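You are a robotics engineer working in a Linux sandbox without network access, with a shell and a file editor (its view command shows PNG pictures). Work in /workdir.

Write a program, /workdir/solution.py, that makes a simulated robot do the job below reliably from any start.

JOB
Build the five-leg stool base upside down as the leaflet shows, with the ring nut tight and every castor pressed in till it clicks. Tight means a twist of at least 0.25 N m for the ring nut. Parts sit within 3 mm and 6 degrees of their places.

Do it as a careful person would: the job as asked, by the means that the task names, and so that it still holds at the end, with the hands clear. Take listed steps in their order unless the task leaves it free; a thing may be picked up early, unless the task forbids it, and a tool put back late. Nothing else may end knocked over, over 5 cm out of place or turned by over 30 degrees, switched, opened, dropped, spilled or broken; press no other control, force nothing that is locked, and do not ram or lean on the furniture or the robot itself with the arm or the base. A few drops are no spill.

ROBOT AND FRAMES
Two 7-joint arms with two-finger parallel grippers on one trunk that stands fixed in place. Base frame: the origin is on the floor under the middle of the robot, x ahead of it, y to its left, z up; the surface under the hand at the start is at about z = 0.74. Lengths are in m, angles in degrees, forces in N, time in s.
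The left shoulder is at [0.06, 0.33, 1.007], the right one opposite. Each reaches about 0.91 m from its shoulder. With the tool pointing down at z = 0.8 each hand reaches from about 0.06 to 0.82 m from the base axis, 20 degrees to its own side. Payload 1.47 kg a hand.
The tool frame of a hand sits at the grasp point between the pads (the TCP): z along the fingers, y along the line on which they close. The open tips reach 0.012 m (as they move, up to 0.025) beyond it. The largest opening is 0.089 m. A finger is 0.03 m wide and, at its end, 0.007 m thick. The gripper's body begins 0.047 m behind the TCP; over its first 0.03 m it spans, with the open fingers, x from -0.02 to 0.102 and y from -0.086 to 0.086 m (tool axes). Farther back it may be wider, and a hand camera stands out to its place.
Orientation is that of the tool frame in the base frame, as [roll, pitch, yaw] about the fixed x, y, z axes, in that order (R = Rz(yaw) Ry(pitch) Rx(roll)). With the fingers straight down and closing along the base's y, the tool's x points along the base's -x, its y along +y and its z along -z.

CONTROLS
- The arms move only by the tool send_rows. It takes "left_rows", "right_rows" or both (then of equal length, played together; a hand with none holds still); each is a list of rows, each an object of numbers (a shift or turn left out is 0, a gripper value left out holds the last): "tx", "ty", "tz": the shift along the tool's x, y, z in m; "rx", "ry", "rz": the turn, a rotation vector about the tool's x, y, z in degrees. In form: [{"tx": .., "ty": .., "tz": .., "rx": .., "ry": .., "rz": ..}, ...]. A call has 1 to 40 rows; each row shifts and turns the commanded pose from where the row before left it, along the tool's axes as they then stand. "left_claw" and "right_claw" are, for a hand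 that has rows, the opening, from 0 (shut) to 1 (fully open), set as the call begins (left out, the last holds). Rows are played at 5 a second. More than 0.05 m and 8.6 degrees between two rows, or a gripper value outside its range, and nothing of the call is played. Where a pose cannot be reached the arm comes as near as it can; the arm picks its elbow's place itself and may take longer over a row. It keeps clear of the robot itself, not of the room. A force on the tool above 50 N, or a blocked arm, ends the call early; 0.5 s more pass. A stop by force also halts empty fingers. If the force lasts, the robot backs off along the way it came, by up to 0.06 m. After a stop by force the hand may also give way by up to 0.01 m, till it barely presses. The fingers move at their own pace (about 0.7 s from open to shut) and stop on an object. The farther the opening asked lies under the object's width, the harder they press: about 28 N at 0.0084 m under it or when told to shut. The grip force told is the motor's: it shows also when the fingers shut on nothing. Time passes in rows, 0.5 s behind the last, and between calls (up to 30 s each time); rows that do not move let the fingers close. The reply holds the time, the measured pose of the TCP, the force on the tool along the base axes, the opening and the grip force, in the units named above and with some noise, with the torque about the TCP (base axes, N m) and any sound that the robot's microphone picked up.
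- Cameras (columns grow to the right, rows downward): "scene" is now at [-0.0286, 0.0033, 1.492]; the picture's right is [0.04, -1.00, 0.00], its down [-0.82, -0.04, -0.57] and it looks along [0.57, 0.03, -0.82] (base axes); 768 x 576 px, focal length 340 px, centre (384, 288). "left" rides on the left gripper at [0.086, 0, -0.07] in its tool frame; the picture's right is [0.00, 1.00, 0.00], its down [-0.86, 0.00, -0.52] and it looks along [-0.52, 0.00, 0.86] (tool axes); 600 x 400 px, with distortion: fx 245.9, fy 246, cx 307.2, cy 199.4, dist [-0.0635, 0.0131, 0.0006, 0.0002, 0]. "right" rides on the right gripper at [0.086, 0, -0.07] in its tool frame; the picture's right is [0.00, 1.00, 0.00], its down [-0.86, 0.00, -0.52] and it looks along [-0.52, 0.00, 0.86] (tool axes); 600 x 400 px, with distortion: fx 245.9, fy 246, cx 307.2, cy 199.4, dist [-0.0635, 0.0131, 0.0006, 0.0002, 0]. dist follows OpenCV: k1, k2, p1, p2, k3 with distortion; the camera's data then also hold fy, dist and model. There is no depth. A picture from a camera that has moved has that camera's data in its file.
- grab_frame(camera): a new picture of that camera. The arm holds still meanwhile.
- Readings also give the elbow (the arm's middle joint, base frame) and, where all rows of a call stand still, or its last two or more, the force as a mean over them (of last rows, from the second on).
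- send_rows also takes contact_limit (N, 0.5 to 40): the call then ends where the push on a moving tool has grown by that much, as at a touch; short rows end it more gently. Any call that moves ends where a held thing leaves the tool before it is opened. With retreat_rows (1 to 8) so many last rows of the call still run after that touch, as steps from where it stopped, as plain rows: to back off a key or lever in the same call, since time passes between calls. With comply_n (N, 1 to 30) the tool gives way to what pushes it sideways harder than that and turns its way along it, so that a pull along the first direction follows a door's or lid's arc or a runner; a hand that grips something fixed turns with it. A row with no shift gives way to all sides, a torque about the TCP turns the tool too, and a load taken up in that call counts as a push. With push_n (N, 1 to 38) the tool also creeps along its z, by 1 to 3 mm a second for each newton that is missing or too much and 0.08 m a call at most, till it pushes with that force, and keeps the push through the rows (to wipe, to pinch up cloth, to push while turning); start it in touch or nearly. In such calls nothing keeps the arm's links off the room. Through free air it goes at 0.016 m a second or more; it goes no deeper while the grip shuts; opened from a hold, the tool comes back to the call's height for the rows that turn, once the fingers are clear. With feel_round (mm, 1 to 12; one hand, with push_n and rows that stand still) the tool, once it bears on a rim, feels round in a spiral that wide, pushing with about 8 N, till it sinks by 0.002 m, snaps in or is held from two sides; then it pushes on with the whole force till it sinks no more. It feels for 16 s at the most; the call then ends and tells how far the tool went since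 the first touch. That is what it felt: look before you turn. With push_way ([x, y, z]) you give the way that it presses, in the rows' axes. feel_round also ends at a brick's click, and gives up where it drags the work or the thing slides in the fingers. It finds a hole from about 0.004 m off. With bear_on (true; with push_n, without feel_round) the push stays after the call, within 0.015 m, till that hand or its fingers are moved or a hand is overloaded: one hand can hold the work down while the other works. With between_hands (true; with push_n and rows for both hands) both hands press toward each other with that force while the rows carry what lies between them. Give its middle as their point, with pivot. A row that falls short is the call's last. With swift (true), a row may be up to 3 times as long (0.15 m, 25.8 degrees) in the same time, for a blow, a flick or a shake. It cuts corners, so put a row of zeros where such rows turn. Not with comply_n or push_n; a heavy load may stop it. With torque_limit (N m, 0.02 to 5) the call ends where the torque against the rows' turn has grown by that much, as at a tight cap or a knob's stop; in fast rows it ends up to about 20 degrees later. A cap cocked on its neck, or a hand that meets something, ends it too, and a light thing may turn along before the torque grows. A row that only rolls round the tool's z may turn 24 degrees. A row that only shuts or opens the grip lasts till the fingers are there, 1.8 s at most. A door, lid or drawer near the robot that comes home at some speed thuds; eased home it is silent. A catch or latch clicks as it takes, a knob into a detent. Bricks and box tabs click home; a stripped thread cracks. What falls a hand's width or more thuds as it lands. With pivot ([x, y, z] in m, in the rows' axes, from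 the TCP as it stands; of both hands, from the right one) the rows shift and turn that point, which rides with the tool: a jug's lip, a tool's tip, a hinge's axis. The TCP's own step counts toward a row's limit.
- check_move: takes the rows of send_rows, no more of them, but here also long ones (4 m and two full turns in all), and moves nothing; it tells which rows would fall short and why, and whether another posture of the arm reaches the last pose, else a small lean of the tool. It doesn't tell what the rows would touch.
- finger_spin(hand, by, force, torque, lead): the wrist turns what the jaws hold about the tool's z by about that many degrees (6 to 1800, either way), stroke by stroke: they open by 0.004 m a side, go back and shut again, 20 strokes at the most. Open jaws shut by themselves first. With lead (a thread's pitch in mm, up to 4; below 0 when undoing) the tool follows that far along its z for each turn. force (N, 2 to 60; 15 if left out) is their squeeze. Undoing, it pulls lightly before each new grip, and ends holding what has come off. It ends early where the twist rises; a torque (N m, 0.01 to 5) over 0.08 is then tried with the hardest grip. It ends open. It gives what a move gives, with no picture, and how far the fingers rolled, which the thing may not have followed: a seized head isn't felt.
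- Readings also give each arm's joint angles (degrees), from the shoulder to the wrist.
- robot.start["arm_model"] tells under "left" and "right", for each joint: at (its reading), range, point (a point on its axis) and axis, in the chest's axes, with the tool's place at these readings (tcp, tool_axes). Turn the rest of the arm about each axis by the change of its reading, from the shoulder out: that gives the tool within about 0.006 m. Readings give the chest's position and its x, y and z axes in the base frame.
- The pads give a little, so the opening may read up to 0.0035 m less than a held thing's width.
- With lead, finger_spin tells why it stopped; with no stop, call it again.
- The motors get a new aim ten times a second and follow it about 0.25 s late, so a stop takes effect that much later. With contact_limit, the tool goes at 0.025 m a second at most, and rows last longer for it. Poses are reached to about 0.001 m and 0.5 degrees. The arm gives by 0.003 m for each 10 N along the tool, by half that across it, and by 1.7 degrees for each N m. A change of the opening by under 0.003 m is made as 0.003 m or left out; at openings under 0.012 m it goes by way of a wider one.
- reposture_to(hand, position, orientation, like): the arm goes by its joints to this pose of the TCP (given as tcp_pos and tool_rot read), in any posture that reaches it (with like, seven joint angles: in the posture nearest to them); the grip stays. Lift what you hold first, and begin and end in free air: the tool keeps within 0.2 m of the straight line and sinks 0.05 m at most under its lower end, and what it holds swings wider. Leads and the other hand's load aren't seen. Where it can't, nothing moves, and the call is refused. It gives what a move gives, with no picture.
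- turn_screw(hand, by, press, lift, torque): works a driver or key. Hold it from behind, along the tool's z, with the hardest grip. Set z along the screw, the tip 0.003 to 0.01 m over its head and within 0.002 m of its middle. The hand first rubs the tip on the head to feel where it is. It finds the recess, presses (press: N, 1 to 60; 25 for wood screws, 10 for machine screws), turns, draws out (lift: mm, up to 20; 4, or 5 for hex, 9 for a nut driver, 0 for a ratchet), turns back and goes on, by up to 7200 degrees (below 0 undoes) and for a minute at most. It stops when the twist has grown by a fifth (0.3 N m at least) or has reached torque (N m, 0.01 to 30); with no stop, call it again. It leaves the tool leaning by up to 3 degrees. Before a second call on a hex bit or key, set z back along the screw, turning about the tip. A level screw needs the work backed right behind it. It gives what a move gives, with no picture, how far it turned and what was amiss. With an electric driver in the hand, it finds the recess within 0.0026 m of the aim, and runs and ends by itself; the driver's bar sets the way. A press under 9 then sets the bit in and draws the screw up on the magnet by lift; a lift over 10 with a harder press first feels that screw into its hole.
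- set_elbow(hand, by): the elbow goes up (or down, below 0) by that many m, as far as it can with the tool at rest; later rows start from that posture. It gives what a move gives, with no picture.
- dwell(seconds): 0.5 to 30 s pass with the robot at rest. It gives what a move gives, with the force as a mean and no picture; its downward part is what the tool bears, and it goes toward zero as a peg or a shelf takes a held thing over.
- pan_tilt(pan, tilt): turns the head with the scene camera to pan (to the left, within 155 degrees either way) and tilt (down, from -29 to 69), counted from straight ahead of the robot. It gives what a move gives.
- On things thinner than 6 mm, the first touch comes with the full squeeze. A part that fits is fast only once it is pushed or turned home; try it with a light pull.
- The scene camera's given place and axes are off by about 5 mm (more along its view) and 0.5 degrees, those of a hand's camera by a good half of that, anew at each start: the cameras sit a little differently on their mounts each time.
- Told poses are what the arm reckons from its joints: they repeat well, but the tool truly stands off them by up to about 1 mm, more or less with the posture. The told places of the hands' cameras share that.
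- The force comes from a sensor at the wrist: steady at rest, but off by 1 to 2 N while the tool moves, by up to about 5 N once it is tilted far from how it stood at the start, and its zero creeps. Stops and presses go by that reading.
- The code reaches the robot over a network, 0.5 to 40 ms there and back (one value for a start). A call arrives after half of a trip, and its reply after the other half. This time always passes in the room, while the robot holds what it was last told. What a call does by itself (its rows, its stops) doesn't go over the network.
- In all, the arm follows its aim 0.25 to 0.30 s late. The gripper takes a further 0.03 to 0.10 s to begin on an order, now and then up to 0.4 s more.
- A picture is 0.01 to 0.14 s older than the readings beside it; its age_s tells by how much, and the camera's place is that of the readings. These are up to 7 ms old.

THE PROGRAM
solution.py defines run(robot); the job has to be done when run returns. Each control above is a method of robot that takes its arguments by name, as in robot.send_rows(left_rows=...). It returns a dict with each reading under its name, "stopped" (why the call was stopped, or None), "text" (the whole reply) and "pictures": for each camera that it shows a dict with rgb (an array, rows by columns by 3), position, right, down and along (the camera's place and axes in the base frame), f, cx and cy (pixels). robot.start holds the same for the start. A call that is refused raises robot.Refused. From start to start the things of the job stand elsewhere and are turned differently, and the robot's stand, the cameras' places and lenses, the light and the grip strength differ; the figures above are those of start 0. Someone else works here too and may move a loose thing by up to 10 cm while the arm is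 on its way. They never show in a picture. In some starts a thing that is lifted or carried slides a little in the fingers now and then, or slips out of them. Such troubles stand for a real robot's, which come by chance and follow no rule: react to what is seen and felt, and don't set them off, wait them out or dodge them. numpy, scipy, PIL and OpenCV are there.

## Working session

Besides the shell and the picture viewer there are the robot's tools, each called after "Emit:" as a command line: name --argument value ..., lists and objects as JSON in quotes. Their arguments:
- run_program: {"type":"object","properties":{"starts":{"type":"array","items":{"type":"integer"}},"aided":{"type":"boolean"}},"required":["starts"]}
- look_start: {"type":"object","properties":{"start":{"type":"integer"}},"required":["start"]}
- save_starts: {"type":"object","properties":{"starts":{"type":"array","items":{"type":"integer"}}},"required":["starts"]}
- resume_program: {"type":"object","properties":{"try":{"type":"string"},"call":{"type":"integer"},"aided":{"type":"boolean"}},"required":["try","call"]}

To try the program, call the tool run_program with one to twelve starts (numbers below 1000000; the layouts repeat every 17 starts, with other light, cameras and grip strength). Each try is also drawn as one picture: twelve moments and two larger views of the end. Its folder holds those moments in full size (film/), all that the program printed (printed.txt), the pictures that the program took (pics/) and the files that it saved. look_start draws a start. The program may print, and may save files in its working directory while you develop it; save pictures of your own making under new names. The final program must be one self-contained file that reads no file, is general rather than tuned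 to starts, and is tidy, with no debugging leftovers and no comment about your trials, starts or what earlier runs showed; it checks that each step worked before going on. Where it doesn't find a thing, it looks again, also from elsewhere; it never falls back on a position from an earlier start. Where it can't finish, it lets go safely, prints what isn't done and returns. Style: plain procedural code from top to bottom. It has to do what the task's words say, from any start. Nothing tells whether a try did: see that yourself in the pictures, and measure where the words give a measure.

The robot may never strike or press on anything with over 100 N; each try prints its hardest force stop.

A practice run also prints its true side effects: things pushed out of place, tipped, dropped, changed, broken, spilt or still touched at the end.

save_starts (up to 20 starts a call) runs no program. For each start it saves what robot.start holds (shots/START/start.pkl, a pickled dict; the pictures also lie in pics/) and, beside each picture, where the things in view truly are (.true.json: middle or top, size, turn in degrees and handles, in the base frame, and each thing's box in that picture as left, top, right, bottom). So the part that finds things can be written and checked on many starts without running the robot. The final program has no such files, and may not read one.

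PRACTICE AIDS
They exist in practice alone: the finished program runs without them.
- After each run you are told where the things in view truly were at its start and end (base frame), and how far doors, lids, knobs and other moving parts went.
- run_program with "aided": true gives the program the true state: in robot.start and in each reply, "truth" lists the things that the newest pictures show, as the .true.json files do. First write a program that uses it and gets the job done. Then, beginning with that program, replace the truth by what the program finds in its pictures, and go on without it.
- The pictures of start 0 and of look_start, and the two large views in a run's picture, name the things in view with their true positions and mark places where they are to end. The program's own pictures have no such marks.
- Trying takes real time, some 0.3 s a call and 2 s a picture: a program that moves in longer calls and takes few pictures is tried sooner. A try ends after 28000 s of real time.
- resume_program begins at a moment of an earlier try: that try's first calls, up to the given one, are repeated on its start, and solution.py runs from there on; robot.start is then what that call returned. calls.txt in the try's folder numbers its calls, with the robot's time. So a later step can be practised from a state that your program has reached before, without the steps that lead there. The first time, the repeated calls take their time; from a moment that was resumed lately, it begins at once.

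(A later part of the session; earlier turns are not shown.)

View /tmp/m.png

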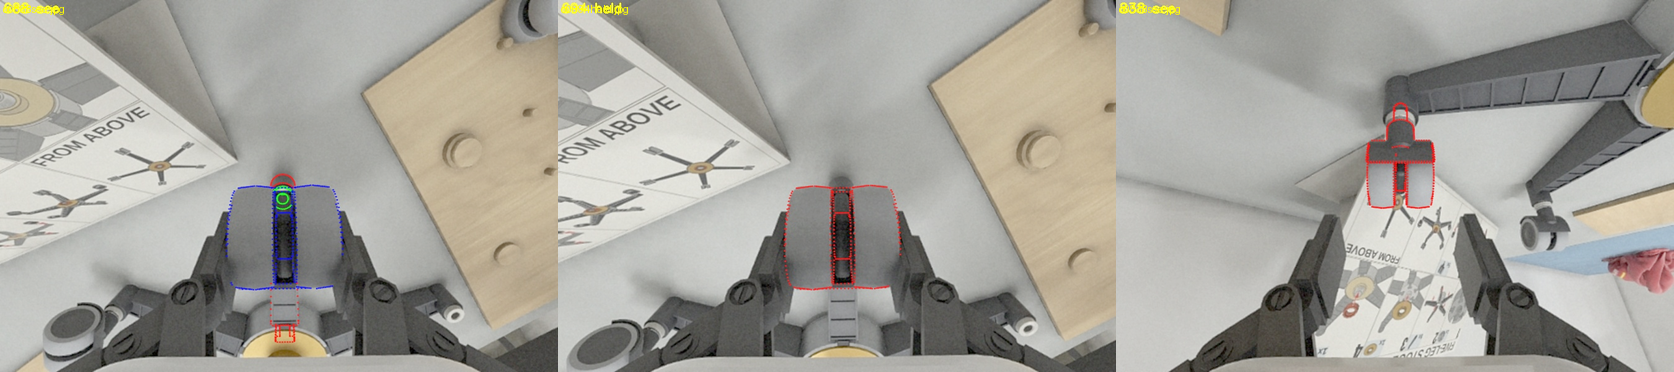

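```bash
cd /workdir && ls && wc -l src/*.py && cat src/j_job.py
```

```text
__pycache__
armov.py
build.py
cal.pkl
dev_common.py
diag.py
diag2.py
dims.json
dv.py
e1.py
e2.py
ed.py
ends.py
exp1.py
exp2.py
exp3.py
exp4.py
exp_common.py
final.py
kin0.py
lg.sh
m1.txt
m2.txt
mock.py
mont.py
off.py
ortho0.py
p1.py
p2.py
p3.py
pics
runs
shapes_dev.py
shots
solution.py
src
src_020
src_021
src_022
src_023
src_024
src_026
src_old
st1.py
start0
stub.py
t1.py
t10.py
t11.py
t12.py
t13.py
t14.py
t15.py
t16.py
t17.py
t18.py
t19.py
t2.py
t20.py
t21.py
t22.py
t23.py
t24.py
t25.py
t26.py
t27.py
t28.py
t29.py
t3.py
t30.py
t31.py
t32.py
t33.py
t34.py
t35.py
t36.py
t37.py
t38.py
t39.py
t4.py
t40.py
t41.py
t42.py
t43.py
t44.py
t45.py
t5.py
t6.py
t7.py
t8.py
t9.py
t_ortho.py
t_room.py
t_shape.py
v
    92 src/a_geometry.py
   185 src/b_arm.py
   115 src/c_shapes.py
   119 src/d_models.py
   225 src/e_sight.py
   370 src/f_finding.py
   227 src/g_motion.py
   253 src/h_grasps.py
   368 src/i_handling.py
   451 src/j_job.py
  2405 total
# ---------------------------------------------------------------- the survey

COUNTS = {"tray": 1, "board": 1, "hub": 1, "plate": 1, "nut": 1, "leg": 5, "insert": 5, "castor": 5}


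def guess_room(view):
    """The table's front edge and the wall at its right, roughly, from the head's first picture."""
    xs, ys = np.arange(0.12, 1.2, 0.003), np.arange(-0.75, 0.8, 0.003)
    spots = pixels(view, apply(inverse(camera_of(view)), grid_of(xs, ys, ROOM["table"])))
    image = np.log(sample(view["rgb"].astype(np.float32), spots).mean(2) + 10)
    step = np.median(ndimage.gaussian_filter1d(image[:, (ys > -0.15) & (ys < 0.3)], 1, axis=0, order=1), axis=1)
    front = xs[(xs < 0.5) & (step >= min(0.08, step[xs < 0.5].max()))][-1]
    table = image[(xs > front + 0.02) & (xs < front + 0.75)]
    crease = np.median(ndimage.gaussian_filter1d(table, 2.5, order=2), axis=0)
    ROOM.update(front=front, wall=ys[np.argmax(crease * (ys < -0.42))] + 0.012,
                leaflet=shift(front + 0.44, 0.05, ROOM["table"]) @ turn(Y, 30))


def measure_room(volume):
    """The front edge, the wall and the leaflet, from the pictures of the whole table."""
    edges = volume["paints"][PAINTS.index("edge"), 0]
    xs, ys = (low + VOXEL * np.arange(size) for low, size in zip(volume["low"], edges.shape))
    across = np.median(edges[:, (ys > -0.2) & (ys < 0.4)], 1) * (np.abs(xs - ROOM["front"]) < 0.03)
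    along = np.median(edges[(xs > ROOM["front"]) & (xs < ROOM["front"] + 0.5)], 0) * (np.abs(ys - ROOM["wall"]) < 0.03)
    if across.max() > 40:
        ROOM["front"] = xs[across > across.max() / 2][-1] - 0.004
    if along.max() > 20:
        ROOM["wall"] = ys[along > along.max() / 2].mean() + 0.006
    frames = [frame for _, frame in guesses(volume, "leaflet") if frame[0, 3] > ROOM["front"] + 0.35]
    if frames:
        leaflet = {"kind": "leaflet", "pose": frames[0]}
        ROOM["leaflet"] = refit(leaflet, volume["views"], (10, 10, 1, 0.2, 1, 3), (16, 10, 6, 3))["pose"]


def note_parts(volume, *kinds):
    """Add the parts of these kinds that are still missing, as far as the pictures show them."""
    for kind in kinds:
        if len(parts_of(kind)) < COUNTS[kind]:
            ROOM["parts"] += find(volume, kind, COUNTS[kind] - len(parts_of(kind)), things_but())


def missing_kinds():
    return [kind for kind, count in COUNTS.items() if len(parts_of(kind)) < count]


def look_for_missing(views):
    """Look more closely at one stretch of the table after another while parts are missing."""
    for x, y in ((0.1, ROOM["wall"] + 0.12), (0.38, ROOM["wall"] + 0.12), (0.42, -0.15), (0.1, -0.1),
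                 (0.42, 0.45), (0.12, 0.5), (0.3, 0.15)):
        if missing_kinds():
            point = np.array([ROOM["front"] + x, y, ROOM["table"]])
            views = views + look_around(nearer_hand(point), point, 0.3, 3)
            note_parts(paint_volume(views, point[:2] - 0.22, point[:2] + 0.22), *missing_kinds())


def survey():
    """Find the room and the hub, learn from the hub how the cameras sit, then find the other parts."""
    for _ in range(4):
        ROOM["parts"] = []
        views = look_everywhere()
        volume = whole_table(views)
        measure_room(volume)
        note_parts(volume, "hub")
        del volume
        for hub in parts_of("hub"):
            close = [look_around(hand, middle_of(hub), 0.23, 4) for hand in HANDS]
            if all(pictures and calibrate(pictures, hub) for pictures in close):
                note_found(hub, level_fit(hub, close[0] + close[1], []))
                calibrate(views[-1:], hub)
                views += close[0] + close[1]
                note_parts(whole_table(views), *COUNTS)
                look_for_missing(views)
                return
    raise Failed("the hub is not to be found")


# ---------------------------------------------------------------- the steps

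def choose_site():
    """Where to build: clear of other things, on the table, and with every socket in easy reach."""
    sites = np.array([shift(x, y, ROOM["table"]) @ turn(Z, yaw) for x in ROOM["front"] + np.arange(0.16, 0.32, 0.01)
                      for y in np.arange(-0.08, 0.2, 0.01) for yaw in range(0, 72, 6)])
    points = apply(sites, np.array([(seat @ shift(x, 0, 0.008))[:3, 3] for seat in LEG_SEATS
                                    for x in np.linspace(0.02, 0.2024, 10)]))
    sockets = points[:, 9::10]

    def short(values, least, scale):
        return (np.maximum(0, least - values) / scale) ** 2

    cost = short(gap_to(parts_of(*BOARDS), points).min(1), 0.034, 0.005)
    cost += short(sockets[..., 0].min(1), ROOM["front"] + 0.005, 0.012)
    cost += short(room_gap(sockets + 0.12 * Z).min(1), 0.11, 0.025)
    for part in parts_of("plate", "nut", "insert", "castor"):
        cost += np.minimum(8, short(gap_to([part], points, 0.05).min(1), 0.045, 0.008))
    cost += short(gap_to(parts_of("leg"), sites[:, :3, 3] + 0.01 * Z, 0.1), 0.09, 0.005)
    reaches = [length((sockets - shoulder(hand))[..., :2]) for hand in HANDS]
    left, right = (short(0.66, reach, 0.08) + short(0.76, reach, 0.02) + short(reach, 0.34, 0.06) for reach in reaches)
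    cost += np.minimum(left + 1.5, right).sum(1)
    best = np.argsort(cost)[:180:3]
    seats = (sites[best, None] @ np.array(LEG_SEATS) @ CASTOR_SEAT).reshape(-1, 4, 4)
    pressing = efforts(seats, PRESSING, parts_of(*BOARDS)).min((0, 2)).reshape(-1, 5)
    return sites[best[np.argmin(cost[best] + np.minimum(pressing, 50).sum(1))]]


def persist(step, part):
    """Do a step with a part, and try again after a mishap."""
    for attempt in range(7):
        try:
            if attempt:
                recover(part, attempt in (2, 5))
            return step(part)
        except Failed as trouble:
            print(f"Trouble: {trouble}.")
            part["mishaps"] += 1
    raise Failed(f"the {part['kind']} could not be fitted")


def next_part(kind):
    """The loose part of this kind that is easiest to take; legs that lie in the way come first."""
    if len(parts_of(kind)) == COUNTS[kind] == 1:
        return parts_of(kind)[0]
    if not parts_of(kind, state="loose"):
        note_parts(whole_table(look_everywhere()), kind)
        look_for_missing([])
    loose, ghosts = parts_of(kind, state="loose"), [{"kind": "leg", "pose": pose_of(slot)} for slot in free_slots()]
    require(loose, f"no {kind} is to be found")

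    def trouble(part):
        skin = apply(part["pose"], MODELS[kind]["skin"][:200])
        return min(ease_of(part), 20) + 200 * gap_to(ghosts, skin, 0.03).min()

    return min(loose, key=trouble) if loose[1:] else loose[0]


def free_slots():
    hub = parts_of("hub")[0]
    slots = [place_at(seat, hub) for seat in LEG_SEATS]
    return [slot for slot in slots if all(leg["kind"] != "leg" or turn_between(leg["pose"], pose_of(slot)) > 30
                                          for leg in riders_of(hub))]


def leg_for(part):
    """The leg for an insert or castor: where it stands already, else the farthest, or after a mishap the nearest."""
    def rank(leg):
        socket = (leg["pose"] @ SOCKET)[:3, 3]
        reach = length(socket - shoulder("right"))
        return length((part["pose"][:3, 3] - socket)[:2]) > 0.012, reach if part["mishaps"] else -reach

    free = [leg for leg in parts_of("leg") if all(rider["kind"] != part["kind"] for rider in riders_of(leg))]
    return min(free, key=rank)


def any_way_round(seat, base):
    return [place_at(seat @ turn(Z, angle), base) for angle in ROUND]


def height_over_seat(hand, part, place):
    """How far a part that was let go stands over its seat, by the pictures; inf where they don't show it."""
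    views = [look(hand)]
    for _ in range(2):
        fits = []
        for height in (0, 0.005, 0.01):
            part["pose"] = shift(z=height) @ pose_of(place)
            fits.append(fit_together(place["base"], views, (part, (0.3, 0.3, 3, 0.3, 0.3, 1.5)))["riders"][-1])
        fit = max(fits, key=lambda fit: fit["share"])
        if fit["share"] > (0.48 if part["kind"] == "insert" else 0.33):
            height = fit["pose"][2, 3] - pose_of(place)[2, 3]
            part["pose"] = shift(z=height) @ pose_of(place)
            return height
        views = look_around(hand, pose_of(place)[:3, 3], 0.24, 2) or views
    part["pose"] = pose_of(place)
    return np.inf


def seat_under(part, places, height):
    """The place, if any, at which the part already stands, up to height over it."""
    def holds(place):
        miss = (part["pose"] - pose_of(place))[:3, 3]
        in_line = length(miss[:2]) < 0.005 and turn_between(part["pose"], pose_of(place)) < 10
        return in_line and -0.015 < miss[2] < height

    return next(filter(holds, places), None)


def note_built(part, place):
    part.update(pose=pose_of(place), base=place["base"], seat=place["seat"], state="built", firm=True)


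def set_hub(hub):
    site = choose_site()
    put(*bring(hub, [place_at(site @ turn(Z, 72 * k)) for k in range(5)]))
    require(length((hub["pose"] - site)[:3, 3]) < 0.01, "the hub is not at its place")


def drop_in(part, seats, allowed, beyond):
    """Lower a part till it is so far beyond one of its seats, let go, and see that it lies there; returns the seat."""
    place = seat_under(part, seats, allowed)
    if not place:
        goals = [{**seat, "seat": seat["seat"] @ shift(z=max(0, -beyond))} for seat in seats]
        hand, goal = bring(part, goals)
        line_up(hand, goal)
        require(lower(hand, goal, max(0, beyond)) < 0.006, f"the {part['kind']} did not go in")
        let_go(hand)
        place = next(seat for seat, above in zip(seats, goals) if above is goal)
        require(height_over_seat(hand, part, place) < allowed, f"the {part['kind']} does not lie in its place")
    return place


def fit_leg(leg):
    def gap(slot, things):
        return gap_to(things, apply(pose_of(slot), MODELS["leg"]["skin"][:400])).min()

    others = without(loose_parts(), leg)
    while all(gap(slot, others) < 0.006 for slot in free_slots()):
        put_aside(min(others, key=lambda thing: gap(free_slots()[0], [thing])))
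    note_built(leg, drop_in(leg, [slot for slot in free_slots() if gap(slot, others) >= 0.006], 0.003, 0.004))


def fit_plate(plate):
    note_built(plate, drop_in(plate, any_way_round(shift(z=0.046), parts_of("hub")[0]), 0.004, 0.004))


def start_nut(nut):
    note_built(nut, drop_in(nut, any_way_round(shift(z=0.068), parts_of("hub")[0]), 0.004, 0.001))


def steady(legs, degrees, hands, room=0.0):
    """Shut a hand round the outer half of one of these legs, swinging it in its slot; returns that hand.

    Room may be left round the hub's axis for the other hand.
    """
    swung = shift(0.015) @ turn(Z, degrees) @ shift(-0.015)
    grasps = [{**grasp, "open": grasp["open"] + 0.016} for grasp in GRASPS["leg"] if grasp["use"] == "carry"]
    cost = efforts([leg["pose"] @ swung for leg in legs], grasps, things_but(*legs))
    cost[[hand not in hands for hand in HANDS]] = np.inf
    hand_and_wrist = np.vstack([hand_points(0.03), [(-0.05, 0, -0.3), (0.05, 0, -0.3)]])
    for k, grasp in enumerate(grasps):
        points = apply(LEG_SEATS[0] @ grasp["pose"], hand_and_wrist)
        cost[..., k] -= 2 * grasp["cost"]
        if length(points[points[:, 2] > 0.085, :2]).min() < room or grasp["pose"][0, 3] < 0.09:
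            cost[..., k] = np.inf
    for side, which, best in zip(*np.unravel_index(np.argsort(cost, None)[:6], cost.shape)):
        hand, leg, grasp = HANDS[side], legs[which], grasps[best]
        if np.isfinite(cost[side, which, best]) and approach(hand, leg["pose"] @ swung @ grasp["pose"], grasp["open"]):
            require(see(leg, [look(hand)]), "a leg is not where it was")
            close_in(hand, leg["pose"] @ swung @ grasp["pose"])
            require(opening(hand) > 0.02, "the leg was not gripped")
            move(leg, leg["pose"] @ swung)
            return hand
    raise Failed("a leg cannot be held")


def screw_nut(nut):
    """One hand holds a leg at the end of its play while the other turns the nut down till it is tight."""
    hub, hand = nut["base"], nearer_hand(nut["pose"][:3, 3])
    legs = [leg for leg in parts_of("leg") if leg["pose"][1, 0] * ROBOT["arm"][hand]["side"] > 0.2]
    helper = steady(legs, 2.2, [other(hand)], 0.125)
    depth = GRASPS["nut"][0]["pose"][2, 3]
    heading = heading_of(hub["pose"][:3, 3] - shoulder(hand)) + 120

    def start(rise):
        return downward((*hub["pose"][:2, 3], nut["pose"][2, 3] + depth + rise), heading)

    set_opening(hand, 0.07)
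    go(hand, start(0.06), start(0))
    close_in(hand, start(0))
    for _ in range(16):
        require(abs(opening(hand) - 0.055) < 0.004, "the nut was not gripped")
        before = tool(hand)[2, 3]
        stopped = play(hand, [{"rz": 6}] * 40, push_n=2, torque_limit=0.2)
        nut["pose"] = shift(z=tool(hand)[2, 3] - before) @ nut["pose"]
        if stopped and twist_up(hand):
            break
        set_opening(hand, 0.07)
        wound_back = postures_for(hand, start(0)[None], near=joints(hand))[0][0]
        require(swing(hand, start(0), wound_back), "the wrist is stuck")
        set_opening(hand, 0)
    else:
        raise Failed("the nut does not get tight")
    back_off(hand, 0.07)
    back_off(helper, 0.055)
    require(height_over_seat(hand, nut, place_at(shift(z=0.062), hub)) < 0.003, "the nut is not down on the plate")


def twist_up(hand):
    """Turn on in small steps till the wrist keeps a twist well over the one asked for."""
    twists = []
    for _ in range(10):
        play(hand, [{"rz": 1}] * 2 + [{}] * 3)
        twists.append(reading(hand, "wrist_torque")[2])
        if min(twists[-2:]) > 0.4 and twists[1:]:
            return True
    return False


def fit_insert(insert):
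    """Let an insert drop into its socket, and press it down if it stays high."""
    place = drop_in(insert, any_way_round(INSERT_SEAT, leg_for(insert)), 0.013, -0.01)
    if (insert["pose"] - pose_of(place))[2, 3] > 0.0025:
        height = tamp(insert, pose_of(place)[:3, 3] + 0.0311 * Z, 8)
        require(-0.003 < height < 0.0035, "the insert is not down in its socket")
    note_built(insert, place)


def check_inserts(castor):
    """An insert can come out with a castor that did not go in: see that it is in its socket, or fit it anew."""
    for leg in parts_of("leg"):
        for insert in riders_of(leg) if leg["doubted"] else []:
            insert.update(state="loose", base=None)
        leg["doubted"] = False
    for insert in parts_of("insert", state="loose"):
        if length(middle_of(castor) - middle_of(insert)) < 0.07:
            put_aside(castor)
        hunt(insert)
        persist(fit_insert, insert)


SWIVELS = np.arange(-180, 181, 15)


def swivel_efforts(castor, seat):
    """For each hand, swivel and grasp: the effort of turning a castor in its socket till it trails outward."""
    cost = efforts([pose_of(seat) @ turn(Z, angle) for angle in SWIVELS], PRESSING, things_but(castor))
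    for half in (cost[:, 12:], cost[:, 12::-1]):
        half[:] = np.maximum.accumulate(half, axis=1)
    return cost + np.abs(SWIVELS)[:, None] / 90


def swivel(castor, seat):
    """Grip a castor that stands in its socket, and turn it till it trails outward; returns the hand."""
    angle = heading_of((inverse(pose_of(seat)) @ castor["pose"])[:3, 0])
    castor.update(pose=pose_of(seat) @ shift(z=0.0015) @ turn(Z, angle), firm=True)
    cost = swivel_efforts(castor, seat)[:, np.abs(SWIVELS - angle).argmin()]
    for side, best in zip(*np.unravel_index(np.argsort(cost, None)[:4], cost.shape)):
        hand = HANDS[side]
        if np.isfinite(cost[side, best]) and grip(hand, castor, PRESSING[best]):
            rest = heading_of((inverse(tool(hand) @ castor["in_hand"]) @ pose_of(seat))[:3, 0])
            rest, count = (rest + angle + 180) % 360 - 180 - angle, int(abs(angle) / 6) + 2
            row = dict(zip(("rx", "ry", "rz"), (tool(hand)[2, :3] * rest / count).tolist()))
            play(hand, [row] * count + [{}], pivot=castor["in_hand"][:3, 3].tolist())
            require(turn_between(tool(hand) @ castor["in_hand"], pose_of(seat)) < 5, "the castor did not turn")
            return hand
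    raise Failed("the castor cannot be turned")


def press_home(hand, castor, seat, stands):
    """Press a castor down till it clicks: in the grip or, if it stands by itself, also with the fingertips."""
    bear_down(hand, 27)
    require(clicked() or stands, "the castor did not click")
    let_go(hand)
    castor["pose"] = pose_of(seat)
    if not clicked():
        tamp(castor, (pose_of(seat) @ WHEEL)[:3, 3] + 0.025 * Z, 36)
    require(clicked(), "the castor did not click")


def fit_castor(castor):
    """Stand a castor in its socket, turn it to trail outward if it doesn't, and press it till it clicks."""
    if not castor["firm"] and not castor["stops"]:
        hunt(castor)
    leg = leg_for(castor)
    seat = place_at(CASTOR_SEAT, leg)
    goals = [seat] + [place_at(CASTOR_SEAT @ turn(Z, angle), leg, STOP_COST + cost, ("fit", "carry"))
                      for angle, cost in zip(SWIVELS, swivel_efforts(castor, seat).min((0, 2))) if np.isfinite(cost)]
    stands, ROBOT["heard"] = bool(seat_under(castor, goals[1:], 0.01)), ""
    if not stands:
        check_inserts(castor)
        hand, place = bring(castor, goals)
        shares = [fit_together(leg, [view])["riders"][0]["share"] for view in line_up(hand, place)]
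        leg["doubted"] = True
        require(max(shares) > 0.3 - 0.02 * castor["mishaps"], "the insert does not show in its socket")
        height = lower(hand, place, 0.003)
        require(clicked() or -0.0012 < height < 0.018, "the castor is not in its socket")
        stands = not clicked() and (place is not seat or height > 0.01)
        if stands:
            let_go(hand)
    if stands:
        hand = swivel(castor, seat)
    press_home(hand, castor, seat, stands or castor["mishaps"] > 2)
    leg["doubted"] = False
    note_built(castor, seat)


def crooked_legs(hub):
    """The legs that have swung in their slots, each with the degrees by which it has."""
    centre = hub["pose"][:3, 3] + 0.03 * Z
    views = look_around(nearer_hand(centre), centre, 0.31, 4)
    for leg in parts_of("leg"):
        move(leg, hub["pose"] @ leg["seat"])
    require(see(hub, views), "the stool is not where it was")
    crooked = []
    for leg, fit in zip(riders_of(hub), fit_together(hub, views)["riders"]):
        if leg["kind"] == "leg":
            require(fit["share"] > 0.25, "a leg does not show in its slot")
            crooked.append((leg, heading_of((inverse(leg["pose"]) @ fit["pose"])[:3, 0])))
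            move(leg, fit["pose"])
    return [(leg, degrees) for leg, degrees in crooked if abs(degrees) > 0.8]


def straighten_legs(hub):
    """The legs have some play in their slots: bring those that have swung back to the middle of it."""
    for _ in range(3):
        crooked = crooked_legs(hub)
        if not crooked:
            return
        for leg, degrees in crooked:
            back_off(steady([leg], -degrees, HANDS), 0.055)


# ---------------------------------------------------------------- the job

STEPS = ([(set_hub, "hub")] + [(fit_leg, "leg")] * 5 + [(fit_plate, "plate"), (start_nut, "nut"), (screw_nut, "nut")]
         + [(straighten_legs, "hub")] + [(fit_insert, "insert")] * 5 + [(fit_castor, "castor")] * 5
         + [(straighten_legs, "hub")])


def begin(robot):
    ROBOT.update(link=robot, now=robot.start, mount={camera: np.eye(4) for camera in (*HANDS, "scene")})
    learn_arms(robot.start)
    guess_room(make_view("scene", robot.start["pictures"]["scene"]))
    travel("left", rest_pose("left"))
    park("right")
    park("left")


def finish():
    """Gently set down whatever is still held, and bring both hands clear."""
    draw_back()
    for hand in list(ROBOT["held"]):
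        glide(hand, shift(z=ROOM["table"] - tool(hand)[2, 3]) @ tool(hand), step=0.005, contact_limit=4)
        let_go(hand)
    for hand in HANDS:
        travel(hand, rest_pose(hand))


def run(robot):
    to_do = list(STEPS)
    try:
        begin(robot)
        survey()
        while to_do:
            step, kind = to_do[0]
            persist(step, next_part(kind))
            to_do.pop(0)
        print("The stool base is built.")
    except (Failed, ValueError, IndexError) as trouble:
        print(f"Stopped: {trouble}. Not done: {', '.join(step.__name__.replace('_', ' ') for step, _ in to_do)}.")
    try:
        finish()
    except Failed as trouble:
        print(f"The hands are not clear: {trouble}.")
```

```bash
cd /workdir && cat src/f_finding.py
```

```text
# ---------------------------------------------------------------- finding things

PAINTS = ("black", "tyre", "white", "orange", "brass", "wood", "edge")
VOXEL = 0.004

# The ways in which each kind of thing may lie, and the turns about the upright to try for each.
LIES = {
    "leaflet": [(turn(Y, 30), range(-24, 25, 3))],
    "tray": [(np.eye(4), range(-30, 31, 3))],
    "board": [(np.eye(4), range(-45, 46, 3))],
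    "hub": [(np.eye(4), range(0, 72, 6))],
    "plate": [(np.eye(4), [0])],
    "nut": [(np.eye(4), [0]), (turn(Y, 90), range(0, 180, 15))],
    "leg": [(turn(X, roll), range(first, first + 180, 5)) for roll in (0, 90, -90, 180) for first in (0, 180)],
    "castor": [(lie, range(0, 360, 15)) for lie in
               [turn(Y, pitch) for pitch in (RACK_LEAN, -125, -92, 55, 120, 170)] + [turn(X, 90), turn(X, -90)]],
    "insert": [(np.eye(4), [0]), (turn(Y, 180), [0])]
              + [(turn(Y, 81.5), range(first, first + 180, 20)) for first in (0, 180)],
}

# What a fit needs to count: its share of edges and its tint; and how many guesses are tried at one place.
PROOF = {"tray": (0.15, 0.3, 2), "board": (0.15, 0.3, 2), "hub": (0.25, 0, 2), "plate": (0.3, 0.35, 2),
         "nut": (0.25, 0.6, 2), "leg": (0.3, 0.4, 6), "castor": (0.3, 0.5, 2), "insert": (0.3, 0.25, 4)}
WAYS = unit(np.random.default_rng(0).normal(size=(400, 3)))


def ramp(values, zero, one):
    return np.clip((values - zero) / (one - zero), 0, 1)


def grid_of(xs, ys, z):
    return np.stack(np.broadcast_arrays(xs[:, None], ys[None], z), -1).astype(np.float32)


def robot_mask(view):
    """Where the picture shows a hand or an arm."""
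    mask = np.zeros(view["rgb"].shape[:2], np.uint8)
    back = inverse(camera_of(view))
    corners = np.array([[x, y, z] for x in (-1, 1) for y in (-1, 1) for z in (-1, 1)])
    for hand, (frame, width, posture) in view["hands"].items():
        middles, halves = hand_boxes(width)
        shapes = list(apply(back @ frame, middles[:, None] + (halves[:, None] + 0.002) * corners))
        if hand == view["camera"]:
            shapes = shapes[:-2]
        else:
            centres, radii = arm_balls(hand, posture[None])
            balls = apply(back, centres[0])[:, None] + radii[:, None, None] * corners
            shapes += [np.vstack(pair) for pair in zip(balls, balls[1:])]
        for shape in shapes:
            if shape[:, 2].min() > 0.005:
                cv2.fillConvexPoly(mask, cv2.convexHull(pixels(view, shape).astype(np.int32)), 1)
    return mask


def shown(view, points, mask):
    """Where points (base frame) lie in the picture, and how much that view counts for them."""
    local = apply(inverse(camera_of(view)).astype(np.float32), points)
    spots = pixels(view, local)
    free = in_picture(view, spots) & (local[..., 2] > 0.05) & (sample(mask, spots) == 0)
    return spots, free * (camera_of(view)[2, 3] - points[..., 2]) ** 2 / length(local) ** 3


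def even_colours(view, mask):
    """The picture's colours as shares of the bare table's."""
    rgb = cv2.GaussianBlur(view["rgb"].astype(np.float32), (0, 0), 0.8) + 3
    table = grid_of(ROOM["front"] + np.arange(0.02, 0.6, 0.008), np.arange(ROOM["wall"], 0.62, 0.008), ROOM["table"])
    spots, weight = shown(view, table, mask)
    colours = sample(rgb, spots)[weight > 0] if weight.any() else rgb.reshape(-1, 3)
    level = np.percentile(colours[:, 0], 60)
    grey = colours[(colours[:, 2] > 0.8 * colours[:, 0]) & (colours[:, 0] > 0.6 * level)]
    rgb /= level * (np.median(grey / grey[:, :1], 0) if len(grey) > 20 else 1)
    around = cv2.medianBlur((np.clip(rgb[::4, ::4, 0], 0.8, 1.3) * 150).astype(np.uint8), 21) / np.float32(150)
    return rgb / cv2.resize(around, rgb.shape[1::-1])[..., None]


def paint_maps(view):
    """For each paint, how well each pixel fits it (0 to 255), and the robot's mask."""
    if "paints" not in view:
        mask = robot_mask(view)
        red, green, blue = np.moveaxis(even_colours(view, mask), -1, 0)
        greenness, blueness = green / red, blue / red
        slope = length(np.hypot(*np.float32(view["slopes"]))) / 28 / (view["rgb"].mean(2) + 20)
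        maps = [ramp(red, 0.68, 0.48) * ramp(blueness, 0.6, 0.75),
                ramp(red, 0.25, 0.45) * ramp(red, 0.98, 0.82) * ramp(blueness, 0.8, 0.92),
                ramp(blue, 1.02, 1.22),
                ramp(greenness, 0.72, 0.6),
                ramp(blueness, 0.56, 0.46) * ramp(greenness, 0.6, 0.7),
                ramp(blueness, 0.86, 0.76) * ramp(greenness, 0.62, 0.72),
                cv2.GaussianBlur(cv2.dilate(ramp(slope, 0.015, 0.05), np.ones((2, 2))), (0, 0), 1.0)]
        view["paints"] = (255 * np.stack(maps, -1)).astype(np.uint8), mask
    return view["paints"]


def paint_volume(views, low, high):
    """For each paint and voxel over a patch of the table, the share of the views that show the paint there."""
    xs, ys = (np.arange(a, b, VOXEL) for a, b in zip(low, high))
    layers = []
    for z in ROOM["table"] + np.arange(0, 0.112, VOXEL):
        total, weights = 0, 0.2
        for view in views:
            maps, mask = paint_maps(view)
            spots, weight = shown(view, grid_of(xs, ys, z), mask)
            total, weights = total + sample(maps, spots) * weight[..., None], weights + weight
        layers.append((total / weights[..., None]).astype(np.uint8))
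    return {"paints": np.ascontiguousarray(np.moveaxis(layers, -1, 0)), "low": np.array(low), "views": views}


def resting(kind, lie, height):
    """The pose of a thing that lies so, with its middle over the origin and its lowest point at height."""
    model = MODELS[kind]
    x, y, _ = apply(lie, model["middle"][None])[0]
    return shift(-x, -y, height - apply(lie, model["skin"])[:, 2].min()) @ lie


def marks_of(kind, frame):
    """Groups of points by which a thing is known from above: each with its places, paints and weight."""
    model, body = MODELS[kind], [{"kind": kind, "pose": frame}]
    skin, edges = apply(frame, model["skin"]), apply(frame, model["edges"])
    top = ROOM["table"] + 0.105
    faces = np.flatnonzero((model["normals"] @ frame[2, :3] > 0.45) & (skin[:, 2] < top) & (model["paints"] != "steel"))
    faces = faces[:200][~behind_parts(frame[:3, 3] + 9 * Z, skin[faces[:200]] + 0.003 * Z, body)][:100]
    paints = np.array([PAINTS.index(paint if paint in PAINTS else "edge") for paint in model["paints"][faces]])
    lifted = apply(frame, model["edges"] + model["cell"] * model["outward"])
    edges = edges[~behind_parts(frame[:3, 3] + 9 * Z, lifted, body) & (edges[:, 2] < top)]
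    edges = edges[::len(edges) // 100 + 1]

    rim = cv2.convexHull(skin[skin[:, 2] < top, :2].astype(np.float32))[:, 0]
    steps = np.concatenate([[0], np.cumsum(length(np.roll(rim, -1, 0) - rim))])
    along = np.linspace(0, steps[-1], 40, endpoint=False)
    rim = np.stack([np.interp(along, steps[:-1], values, period=steps[-1]) for values in rim.T], 1)
    rim += 0.009 * unit(np.roll(rim, -1, 0) - np.roll(rim, 1, 0))[:, ::-1] * [1, -1]
    nearest = length(rim[:, None] - skin[faces, :2]).argmin(1)
    return [(skin[faces], paints, 0.1 if kind == "hub" else 0.7),
            (edges, np.full(len(edges), PAINTS.index("edge")), 0.9 if kind == "hub" else 0.5),
            (np.column_stack([rim, skin[faces[nearest], 2]]), paints[nearest], -0.5)]


def heights_for(kind):
    """How high a thing may lie: on the table, on a board or, once the stool has legs, on one of them."""
    if kind in ("leaflet", "hub", *BOARDS):
        return [0.0]
    on_legs = [0.027, 0.04] if parts_of("leg", state="built") else []
    return [0.002, 0.019 if kind == "plate" else 0.014] + on_legs


def guesses(volume, kind):
    """Poses at which the volume's paints look like this kind of thing, with their scores, the best first."""
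    rows, columns = volume["paints"].shape[2:]
    margin, padded, found = 75, {}, []
    for lie, headings in LIES[kind]:
        best, which, frames = np.zeros((rows, columns), np.float32), np.zeros((rows, columns), int), []
        for height in heights_for(kind):
            frame = resting(kind, lie, ROOM["table"] + height)
            marks = marks_of(kind, frame)
            for heading in headings:
                score = np.zeros((rows, columns), np.float32)
                for points, paints, weight in marks:
                    cells = np.rint((apply(turn(Z, heading), points) - ROOM["table"] * Z) / VOXEL).astype(int)
                    total = np.zeros((rows, columns), np.uint16)
                    for (i, j, k), paint in zip(cells + [margin, margin, 0], paints):
                        if (paint, k) not in padded:
                            padded[paint, k] = np.pad(volume["paints"][paint, max(k, 0)], margin)
                        total += padded[paint, k][i:i + rows, j:j + columns]
                    score += total * np.float32(weight / 255 / len(points))
                which[score > best] = len(frames)
                best = np.maximum(best, score)
                frames.append(turn(Z, heading) @ frame)
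        for cell in np.argwhere((best == ndimage.maximum_filter(best, 5)) & (best > 0.15)):
            frame = shift(*(volume["low"] + VOXEL * cell)) @ frames[which[tuple(cell)]]
            found.append((float(best[tuple(cell)]), frame))
    return sorted(found, key=lambda guess: -guess[0])


def best_views(views, point, count):
    weights = np.array([shown(view, point[None, None], paint_maps(view)[1])[1].item() for view in views])
    return [views[k] for k in np.argsort(-weights)[:count] if weights[k] > 0]


def overlap(part, things):
    """The share of a part's surface that lies inside the room's walls or in the place of another part."""
    skin = apply(part["pose"], MODELS[part["kind"]]["skin"][:300])
    rivals = [thing for thing in things if thing["kind"] not in BOARDS or part["kind"] in BOARDS]
    return np.mean((gap_to(rivals, skin, 0.002) < 0.001) | (room_gap(skin) < -0.006))


def sunk(kind, frames, things):
    """Whether a thing at each of these poses would be sunk into the table or one of these things."""
    skin = apply(frames, MODELS[kind]["skin"][:600])
    return np.sum(np.minimum(skin[..., 2] - ROOM["table"], gap_to(things, skin, 0.002)) < -0.003, -1) > 2


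def tint(part, views, things):
    """How well the pictures' colours suit a part at its pose, from 0 to 1."""
    model, total, count = MODELS[part["kind"]], 0.0, 1e-6
    known = np.flatnonzero(np.isin(model["paints"], PAINTS))[:500]
    points, normals = apply(part["pose"], model["skin"][known]), model["normals"][known] @ part["pose"][:3, :3].T
    paints = np.array([PAINTS.index(paint) for paint in model["paints"][known]], int)
    for view in views:
        eye = camera_of(view)[:3, 3]
        spots = pixels(view, apply(inverse(camera_of(view)), points))
        seen = in_picture(view, spots) & (np.sum(normals * unit(eye - points), 1) > 0.4) & (normals[:, 2] > 0.3)
        seen[seen] = ~behind_hands(view, points[seen])
        seen[seen] = ~behind_parts(eye, (points + 0.001 * normals)[seen], [part, *things])
        if seen.any():
            total += sample(paint_maps(view)[0], spots[None, seen])[0, np.arange(seen.sum()), paints[seen]].sum() / 255
            count += seen.sum()
    return total / count if len(known) else 1.0


def facing(kind):
    """For each of the ways to look at a model, how much of each surface point shows."""
    model = MODELS[kind]
    if "facing" not in model:
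        points, normals, body = model["skin"][:300], model["normals"][:300], [{"kind": kind, "pose": np.eye(4)}]
        model["facing"] = np.array([np.maximum(0, normals @ way - 0.15)
                                    * ~behind_parts(way, points + 0.001 * normals, body) for way in WAYS], np.float32)
    return model["facing"]


def castor_likeness(frames, shaded, count):
    """How well the light and dark of a castor at each pose matches the pictures."""
    model, total, area = MODELS["castor"], 0, 1
    exposed = facing("castor").mean(0)[:count] / 0.18
    upward = np.maximum(0, frames[:, 2, :3] @ model["normals"][:count].T)
    want = np.where(model["paints"][:count] == "black", 0.27 + 0.1 * upward, 0.15 + 0.46 * exposed + 0.23 * upward)
    want = np.log(want).astype(np.float32)
    for view, image in shaded:
        seen = (inverse(camera_of(view)) @ frames).astype(np.float32)
        way = -np.einsum("nij,ni->nj", seen[:, :3, :3], apply(seen, model["middle"][None])[:, 0])
        spots = pixels(view, apply(seen, model["skin"][:count].astype(np.float32)))
        shade, grey, free = np.moveaxis(sample(image, spots), -1, 0)
        weight = facing("castor")[(way @ WAYS.T).argmax(1), :count] * free * in_picture(view, spots)
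        size = weight.sum(1) + 1e-3
        weight /= size[:, None]
        a, b = (values - (weight * values).sum(1, keepdims=True) for values in (shade, want))
        pattern = (weight * a * b).sum(1) / np.sqrt(((weight * a * a).sum(1) + 0.01) * ((weight * b * b).sum(1) + 0.01))
        level = (weight * grey * np.exp(-0.5 * ((shade - want) / 0.3) ** 2)).sum(1)
        total, area = total + (pattern + level) / 2 * size, area + size
    return total / area


def jiggled(frames, distance, degrees, dice):
    """Castor poses shaken about their middles; every fourth is also spun about one of its axes."""
    spins = dice.normal(size=(len(frames), 3)) * degrees
    count = len(spins[1::4])
    spins[1::4] += np.eye(3)[dice.integers(0, 3, count)] * dice.uniform(-180, 180, (count, 1))
    moves = np.tile(np.eye(4), (len(frames), 1, 1))
    moves[:, :3, :3] = Rotation.from_rotvec(spins, degrees=True).as_matrix()
    moves[:, :3, 3] = dice.normal(size=(len(frames), 3)) * distance
    middle = shift(*MODELS["castor"]["middle"])
    return frames @ middle @ moves @ inverse(middle)


def varied(frames, scores, count):
    """The indices of the best castor poses, with no more than an eighth of them for one direction of the axle."""
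    order = np.argsort(-scores)
    groups = np.abs(frames[order, :3, 1] @ WAYS[:24].T).argmax(1)
    ranks = np.cumsum(groups[:, None] == np.arange(24), 0)[np.arange(len(order)), groups]
    return order[ranks <= count / 8][:count]


def castor_poses(frame, views):
    """A few different poses near this one at which the pictures' shades look like a castor."""
    shaded, dice = [], np.random.default_rng(0)
    for view in views:
        mask = paint_maps(view)[1]
        red, green, blue = np.moveaxis(even_colours(view, mask), -1, 0)
        shaded.append((view, np.stack([np.log(green), ramp(blue / red, 0.72, 0.86), 1 - mask], -1).astype(np.float32)))

    def rated(frames, count):
        return np.concatenate([castor_likeness(some, shaded, count) for some in np.array_split(frames, 6)])

    frames = np.vstack([[frame] * 50, jiggled(np.array([frame] * 4000), 0.008, 150, dice)])
    scores = rated(frames, 100)
    for keep, tries, step in ((400, 8, 5), (240, 8, 4), (120, 12, 3), (64, 16, 2.5), (32, 16, 2), (16, 24, 1.5)):
        best = frames[varied(frames, scores, keep)]
        frames = jiggled(np.repeat(best, tries, 0), step / 1000, 2.6 * step, dice)
        frames[::tries] = best
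        scores = rated(frames, 100 if keep > 200 else 300).reshape(-1, tries)
        frames, scores = frames[tries * np.arange(len(best)) + scores.argmax(1)], scores.max(1)
    return [frames[k] for k in varied(frames, scores, 8) if scores[k] > 0.42]


def castor_holes():
    """The points at which the tip of a castor that stands in the rack or in a socket comes to rest."""
    holes = [apply(tray["pose"], RACK_HOLES) for tray in parts_of("tray")]
    holes += [(leg["pose"] @ CASTOR_SEAT)[:3, 3] for leg in parts_of("leg", state="built")]
    return np.vstack([np.zeros(3), *holes])


def castor_fit(guess, views, things):
    """A castor's wheels are fitted first, then its stem: upright in a hole, or where it shows best."""
    def fitted(frames, spread, reaches):
        fits = [refit({"kind": "castor", "pose": frame}, views, spread, reaches, things) for frame in frames]
        return sorted(fits, key=lambda fit: -fit["proof"])

    wheels = fitted([guess["pose"], *castor_poses(guess["pose"], views)], (3, 3, 3, 5, 5, 5), (6, 4, 2.5))[0]
    if wheels["share"] < 0.25:
        return wheels
    frames = np.array([wheels["pose"] @ WHEEL @ turn(Z, side) @ turn(Y, degrees) @ inverse(WHEEL)
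                       for side in (0, 180) for degrees in range(0, 360, 2)])
    starts = []
    for side in frames[::6].reshape(2, -1, 4, 4):
        clear = ~sunk("castor", side, things)
        starts += [fit["pose"] for fit in fitted(side[clear | ~clear.any()], (1, 1, 1, 2, 2, 2), (3,))[:3]]
    free = fitted(starts, (2, 2, 2, 3, 3, 3), (3, 2.5, 2.5))[0]
    misses = length(frames[:, None, :3, 3] - castor_holes()).min(1) + (frames[:, 2, 2] < 0.966)
    if misses.min() < 0.01:
        axle = frames[misses.argmin()] @ WHEEL
        lean = RACK_LEAN * (floor_under(axle[None, :3, 3])[0] > ROOM["table"])
        upright = shift(*axle[:3, 3]) @ turn(Z, heading_of(axle[:3, 1]) - 90) @ turn(Y, lean) @ inverse(WHEEL)
        standing = fitted([upright], (2, 2, 2, 0.05, 0.05, 3), (3, 2.5, 2.5))[0]
        if standing["proof"] > 0.8 * free["proof"]:
            return {**standing, "firm": True}
    return free


def level_fit(guess, views, things):
    """A free fit, replaced by one that stands level if the pictures suit that as well."""
    kind = guess["kind"]
    if kind in (*BOARDS, "hub"):
        return {**refit(guess, views, (8, 8, 0.1, 0.05, 0.05, 3), (10, 6, 4, 3, 2.5), things), "firm": True}
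    fit = refit(guess, views, (4, 4, 5, 8, 8, 8), (10, 6, 4, 3, 2.5), things)
    if fit["share"] > 0.25 and angle_between(fit["pose"][:3, 2], Z) < 25:
        level = shift(*middle_of(fit)) @ turn(Z, heading_of(fit["pose"][:3, 0])) @ shift(*-MODELS[kind]["middle"])
        for frame, rise in ((grounded(kind, level), 0.1), (level, 2)):
            trial = refit({"kind": kind, "pose": frame}, views, (3, 3, rise, 0.05, 0.05, 2), (5, 3, 2.5), things)
            if trial["share"] > 0.88 * fit["share"] and not sunk(kind, trial["pose"], things):
                return {**trial, "firm": True}
    return fit


def full_fit(guess, views, things):
    return (castor_fit if guess["kind"] == "castor" else level_fit)(guess, views, things)


def proven(fit, views, things):
    """Whether the pictures' edges and colours bear a fit out; its tint is noted."""
    least_share, least_tint, _ = PROOF[fit["kind"]]
    fit["tint"] = min(tint(fit, views, things), 0.7)
    return fit["share"] > least_share and fit["tint"] >= least_tint * ramp(fit["share"], 0.55, least_share)


def find(volume, kind, count, things):
    """Up to count things of a kind, apart from these things, that the volume's pictures bear out."""
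    fits, tried, bearers = [], np.zeros((0, 3)), parts_of(*BOARDS) + parts_of("hub", "leg", "plate", state="built")
    least_share, _, per_place = PROOF[kind]
    for _, frame in guesses(volume, kind):
        guess = {"kind": kind, "pose": frame}
        middle, sure = middle_of(guess), [fit for fit in fits if fit["share"] > least_share + 0.12]
        if len(tried) == per_place * (count + 3) + 10 or (len(sure) >= count and len(tried) > count + 1):
            break
        if middle[0] < ROOM["front"] - 0.015 or np.sum(length(tried - middle) < 0.03) >= per_place:
            continue
        below = middle - np.arange(0, 0.08, 0.01)[:, None] * Z
        if overlap(guess, things + sure) > 0.3 or gap_to(without(things + sure, *bearers), below).min() < 0:
            continue
        views = best_views(volume["views"], middle, 5)
        if len(views) < 2:
            continue
        tried = np.vstack([tried, middle])
        fit = full_fit(guess, views, things)
        if proven(fit, views, things) and overlap(fit, things + sure) < 0.12:
            fits.append(fit)
    found = []
    for fit in sorted(fits, key=lambda fit: -fit["share"] - 0.4 * fit["tint"]):
        if len(found) < count and overlap(fit, things + found) < 0.12:
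            found.append({"state": "loose", "base": None, "firm": False, "doubted": False,
                          "shunned": [], "stops": [], "mishaps": 0, **fit})
    return found
```

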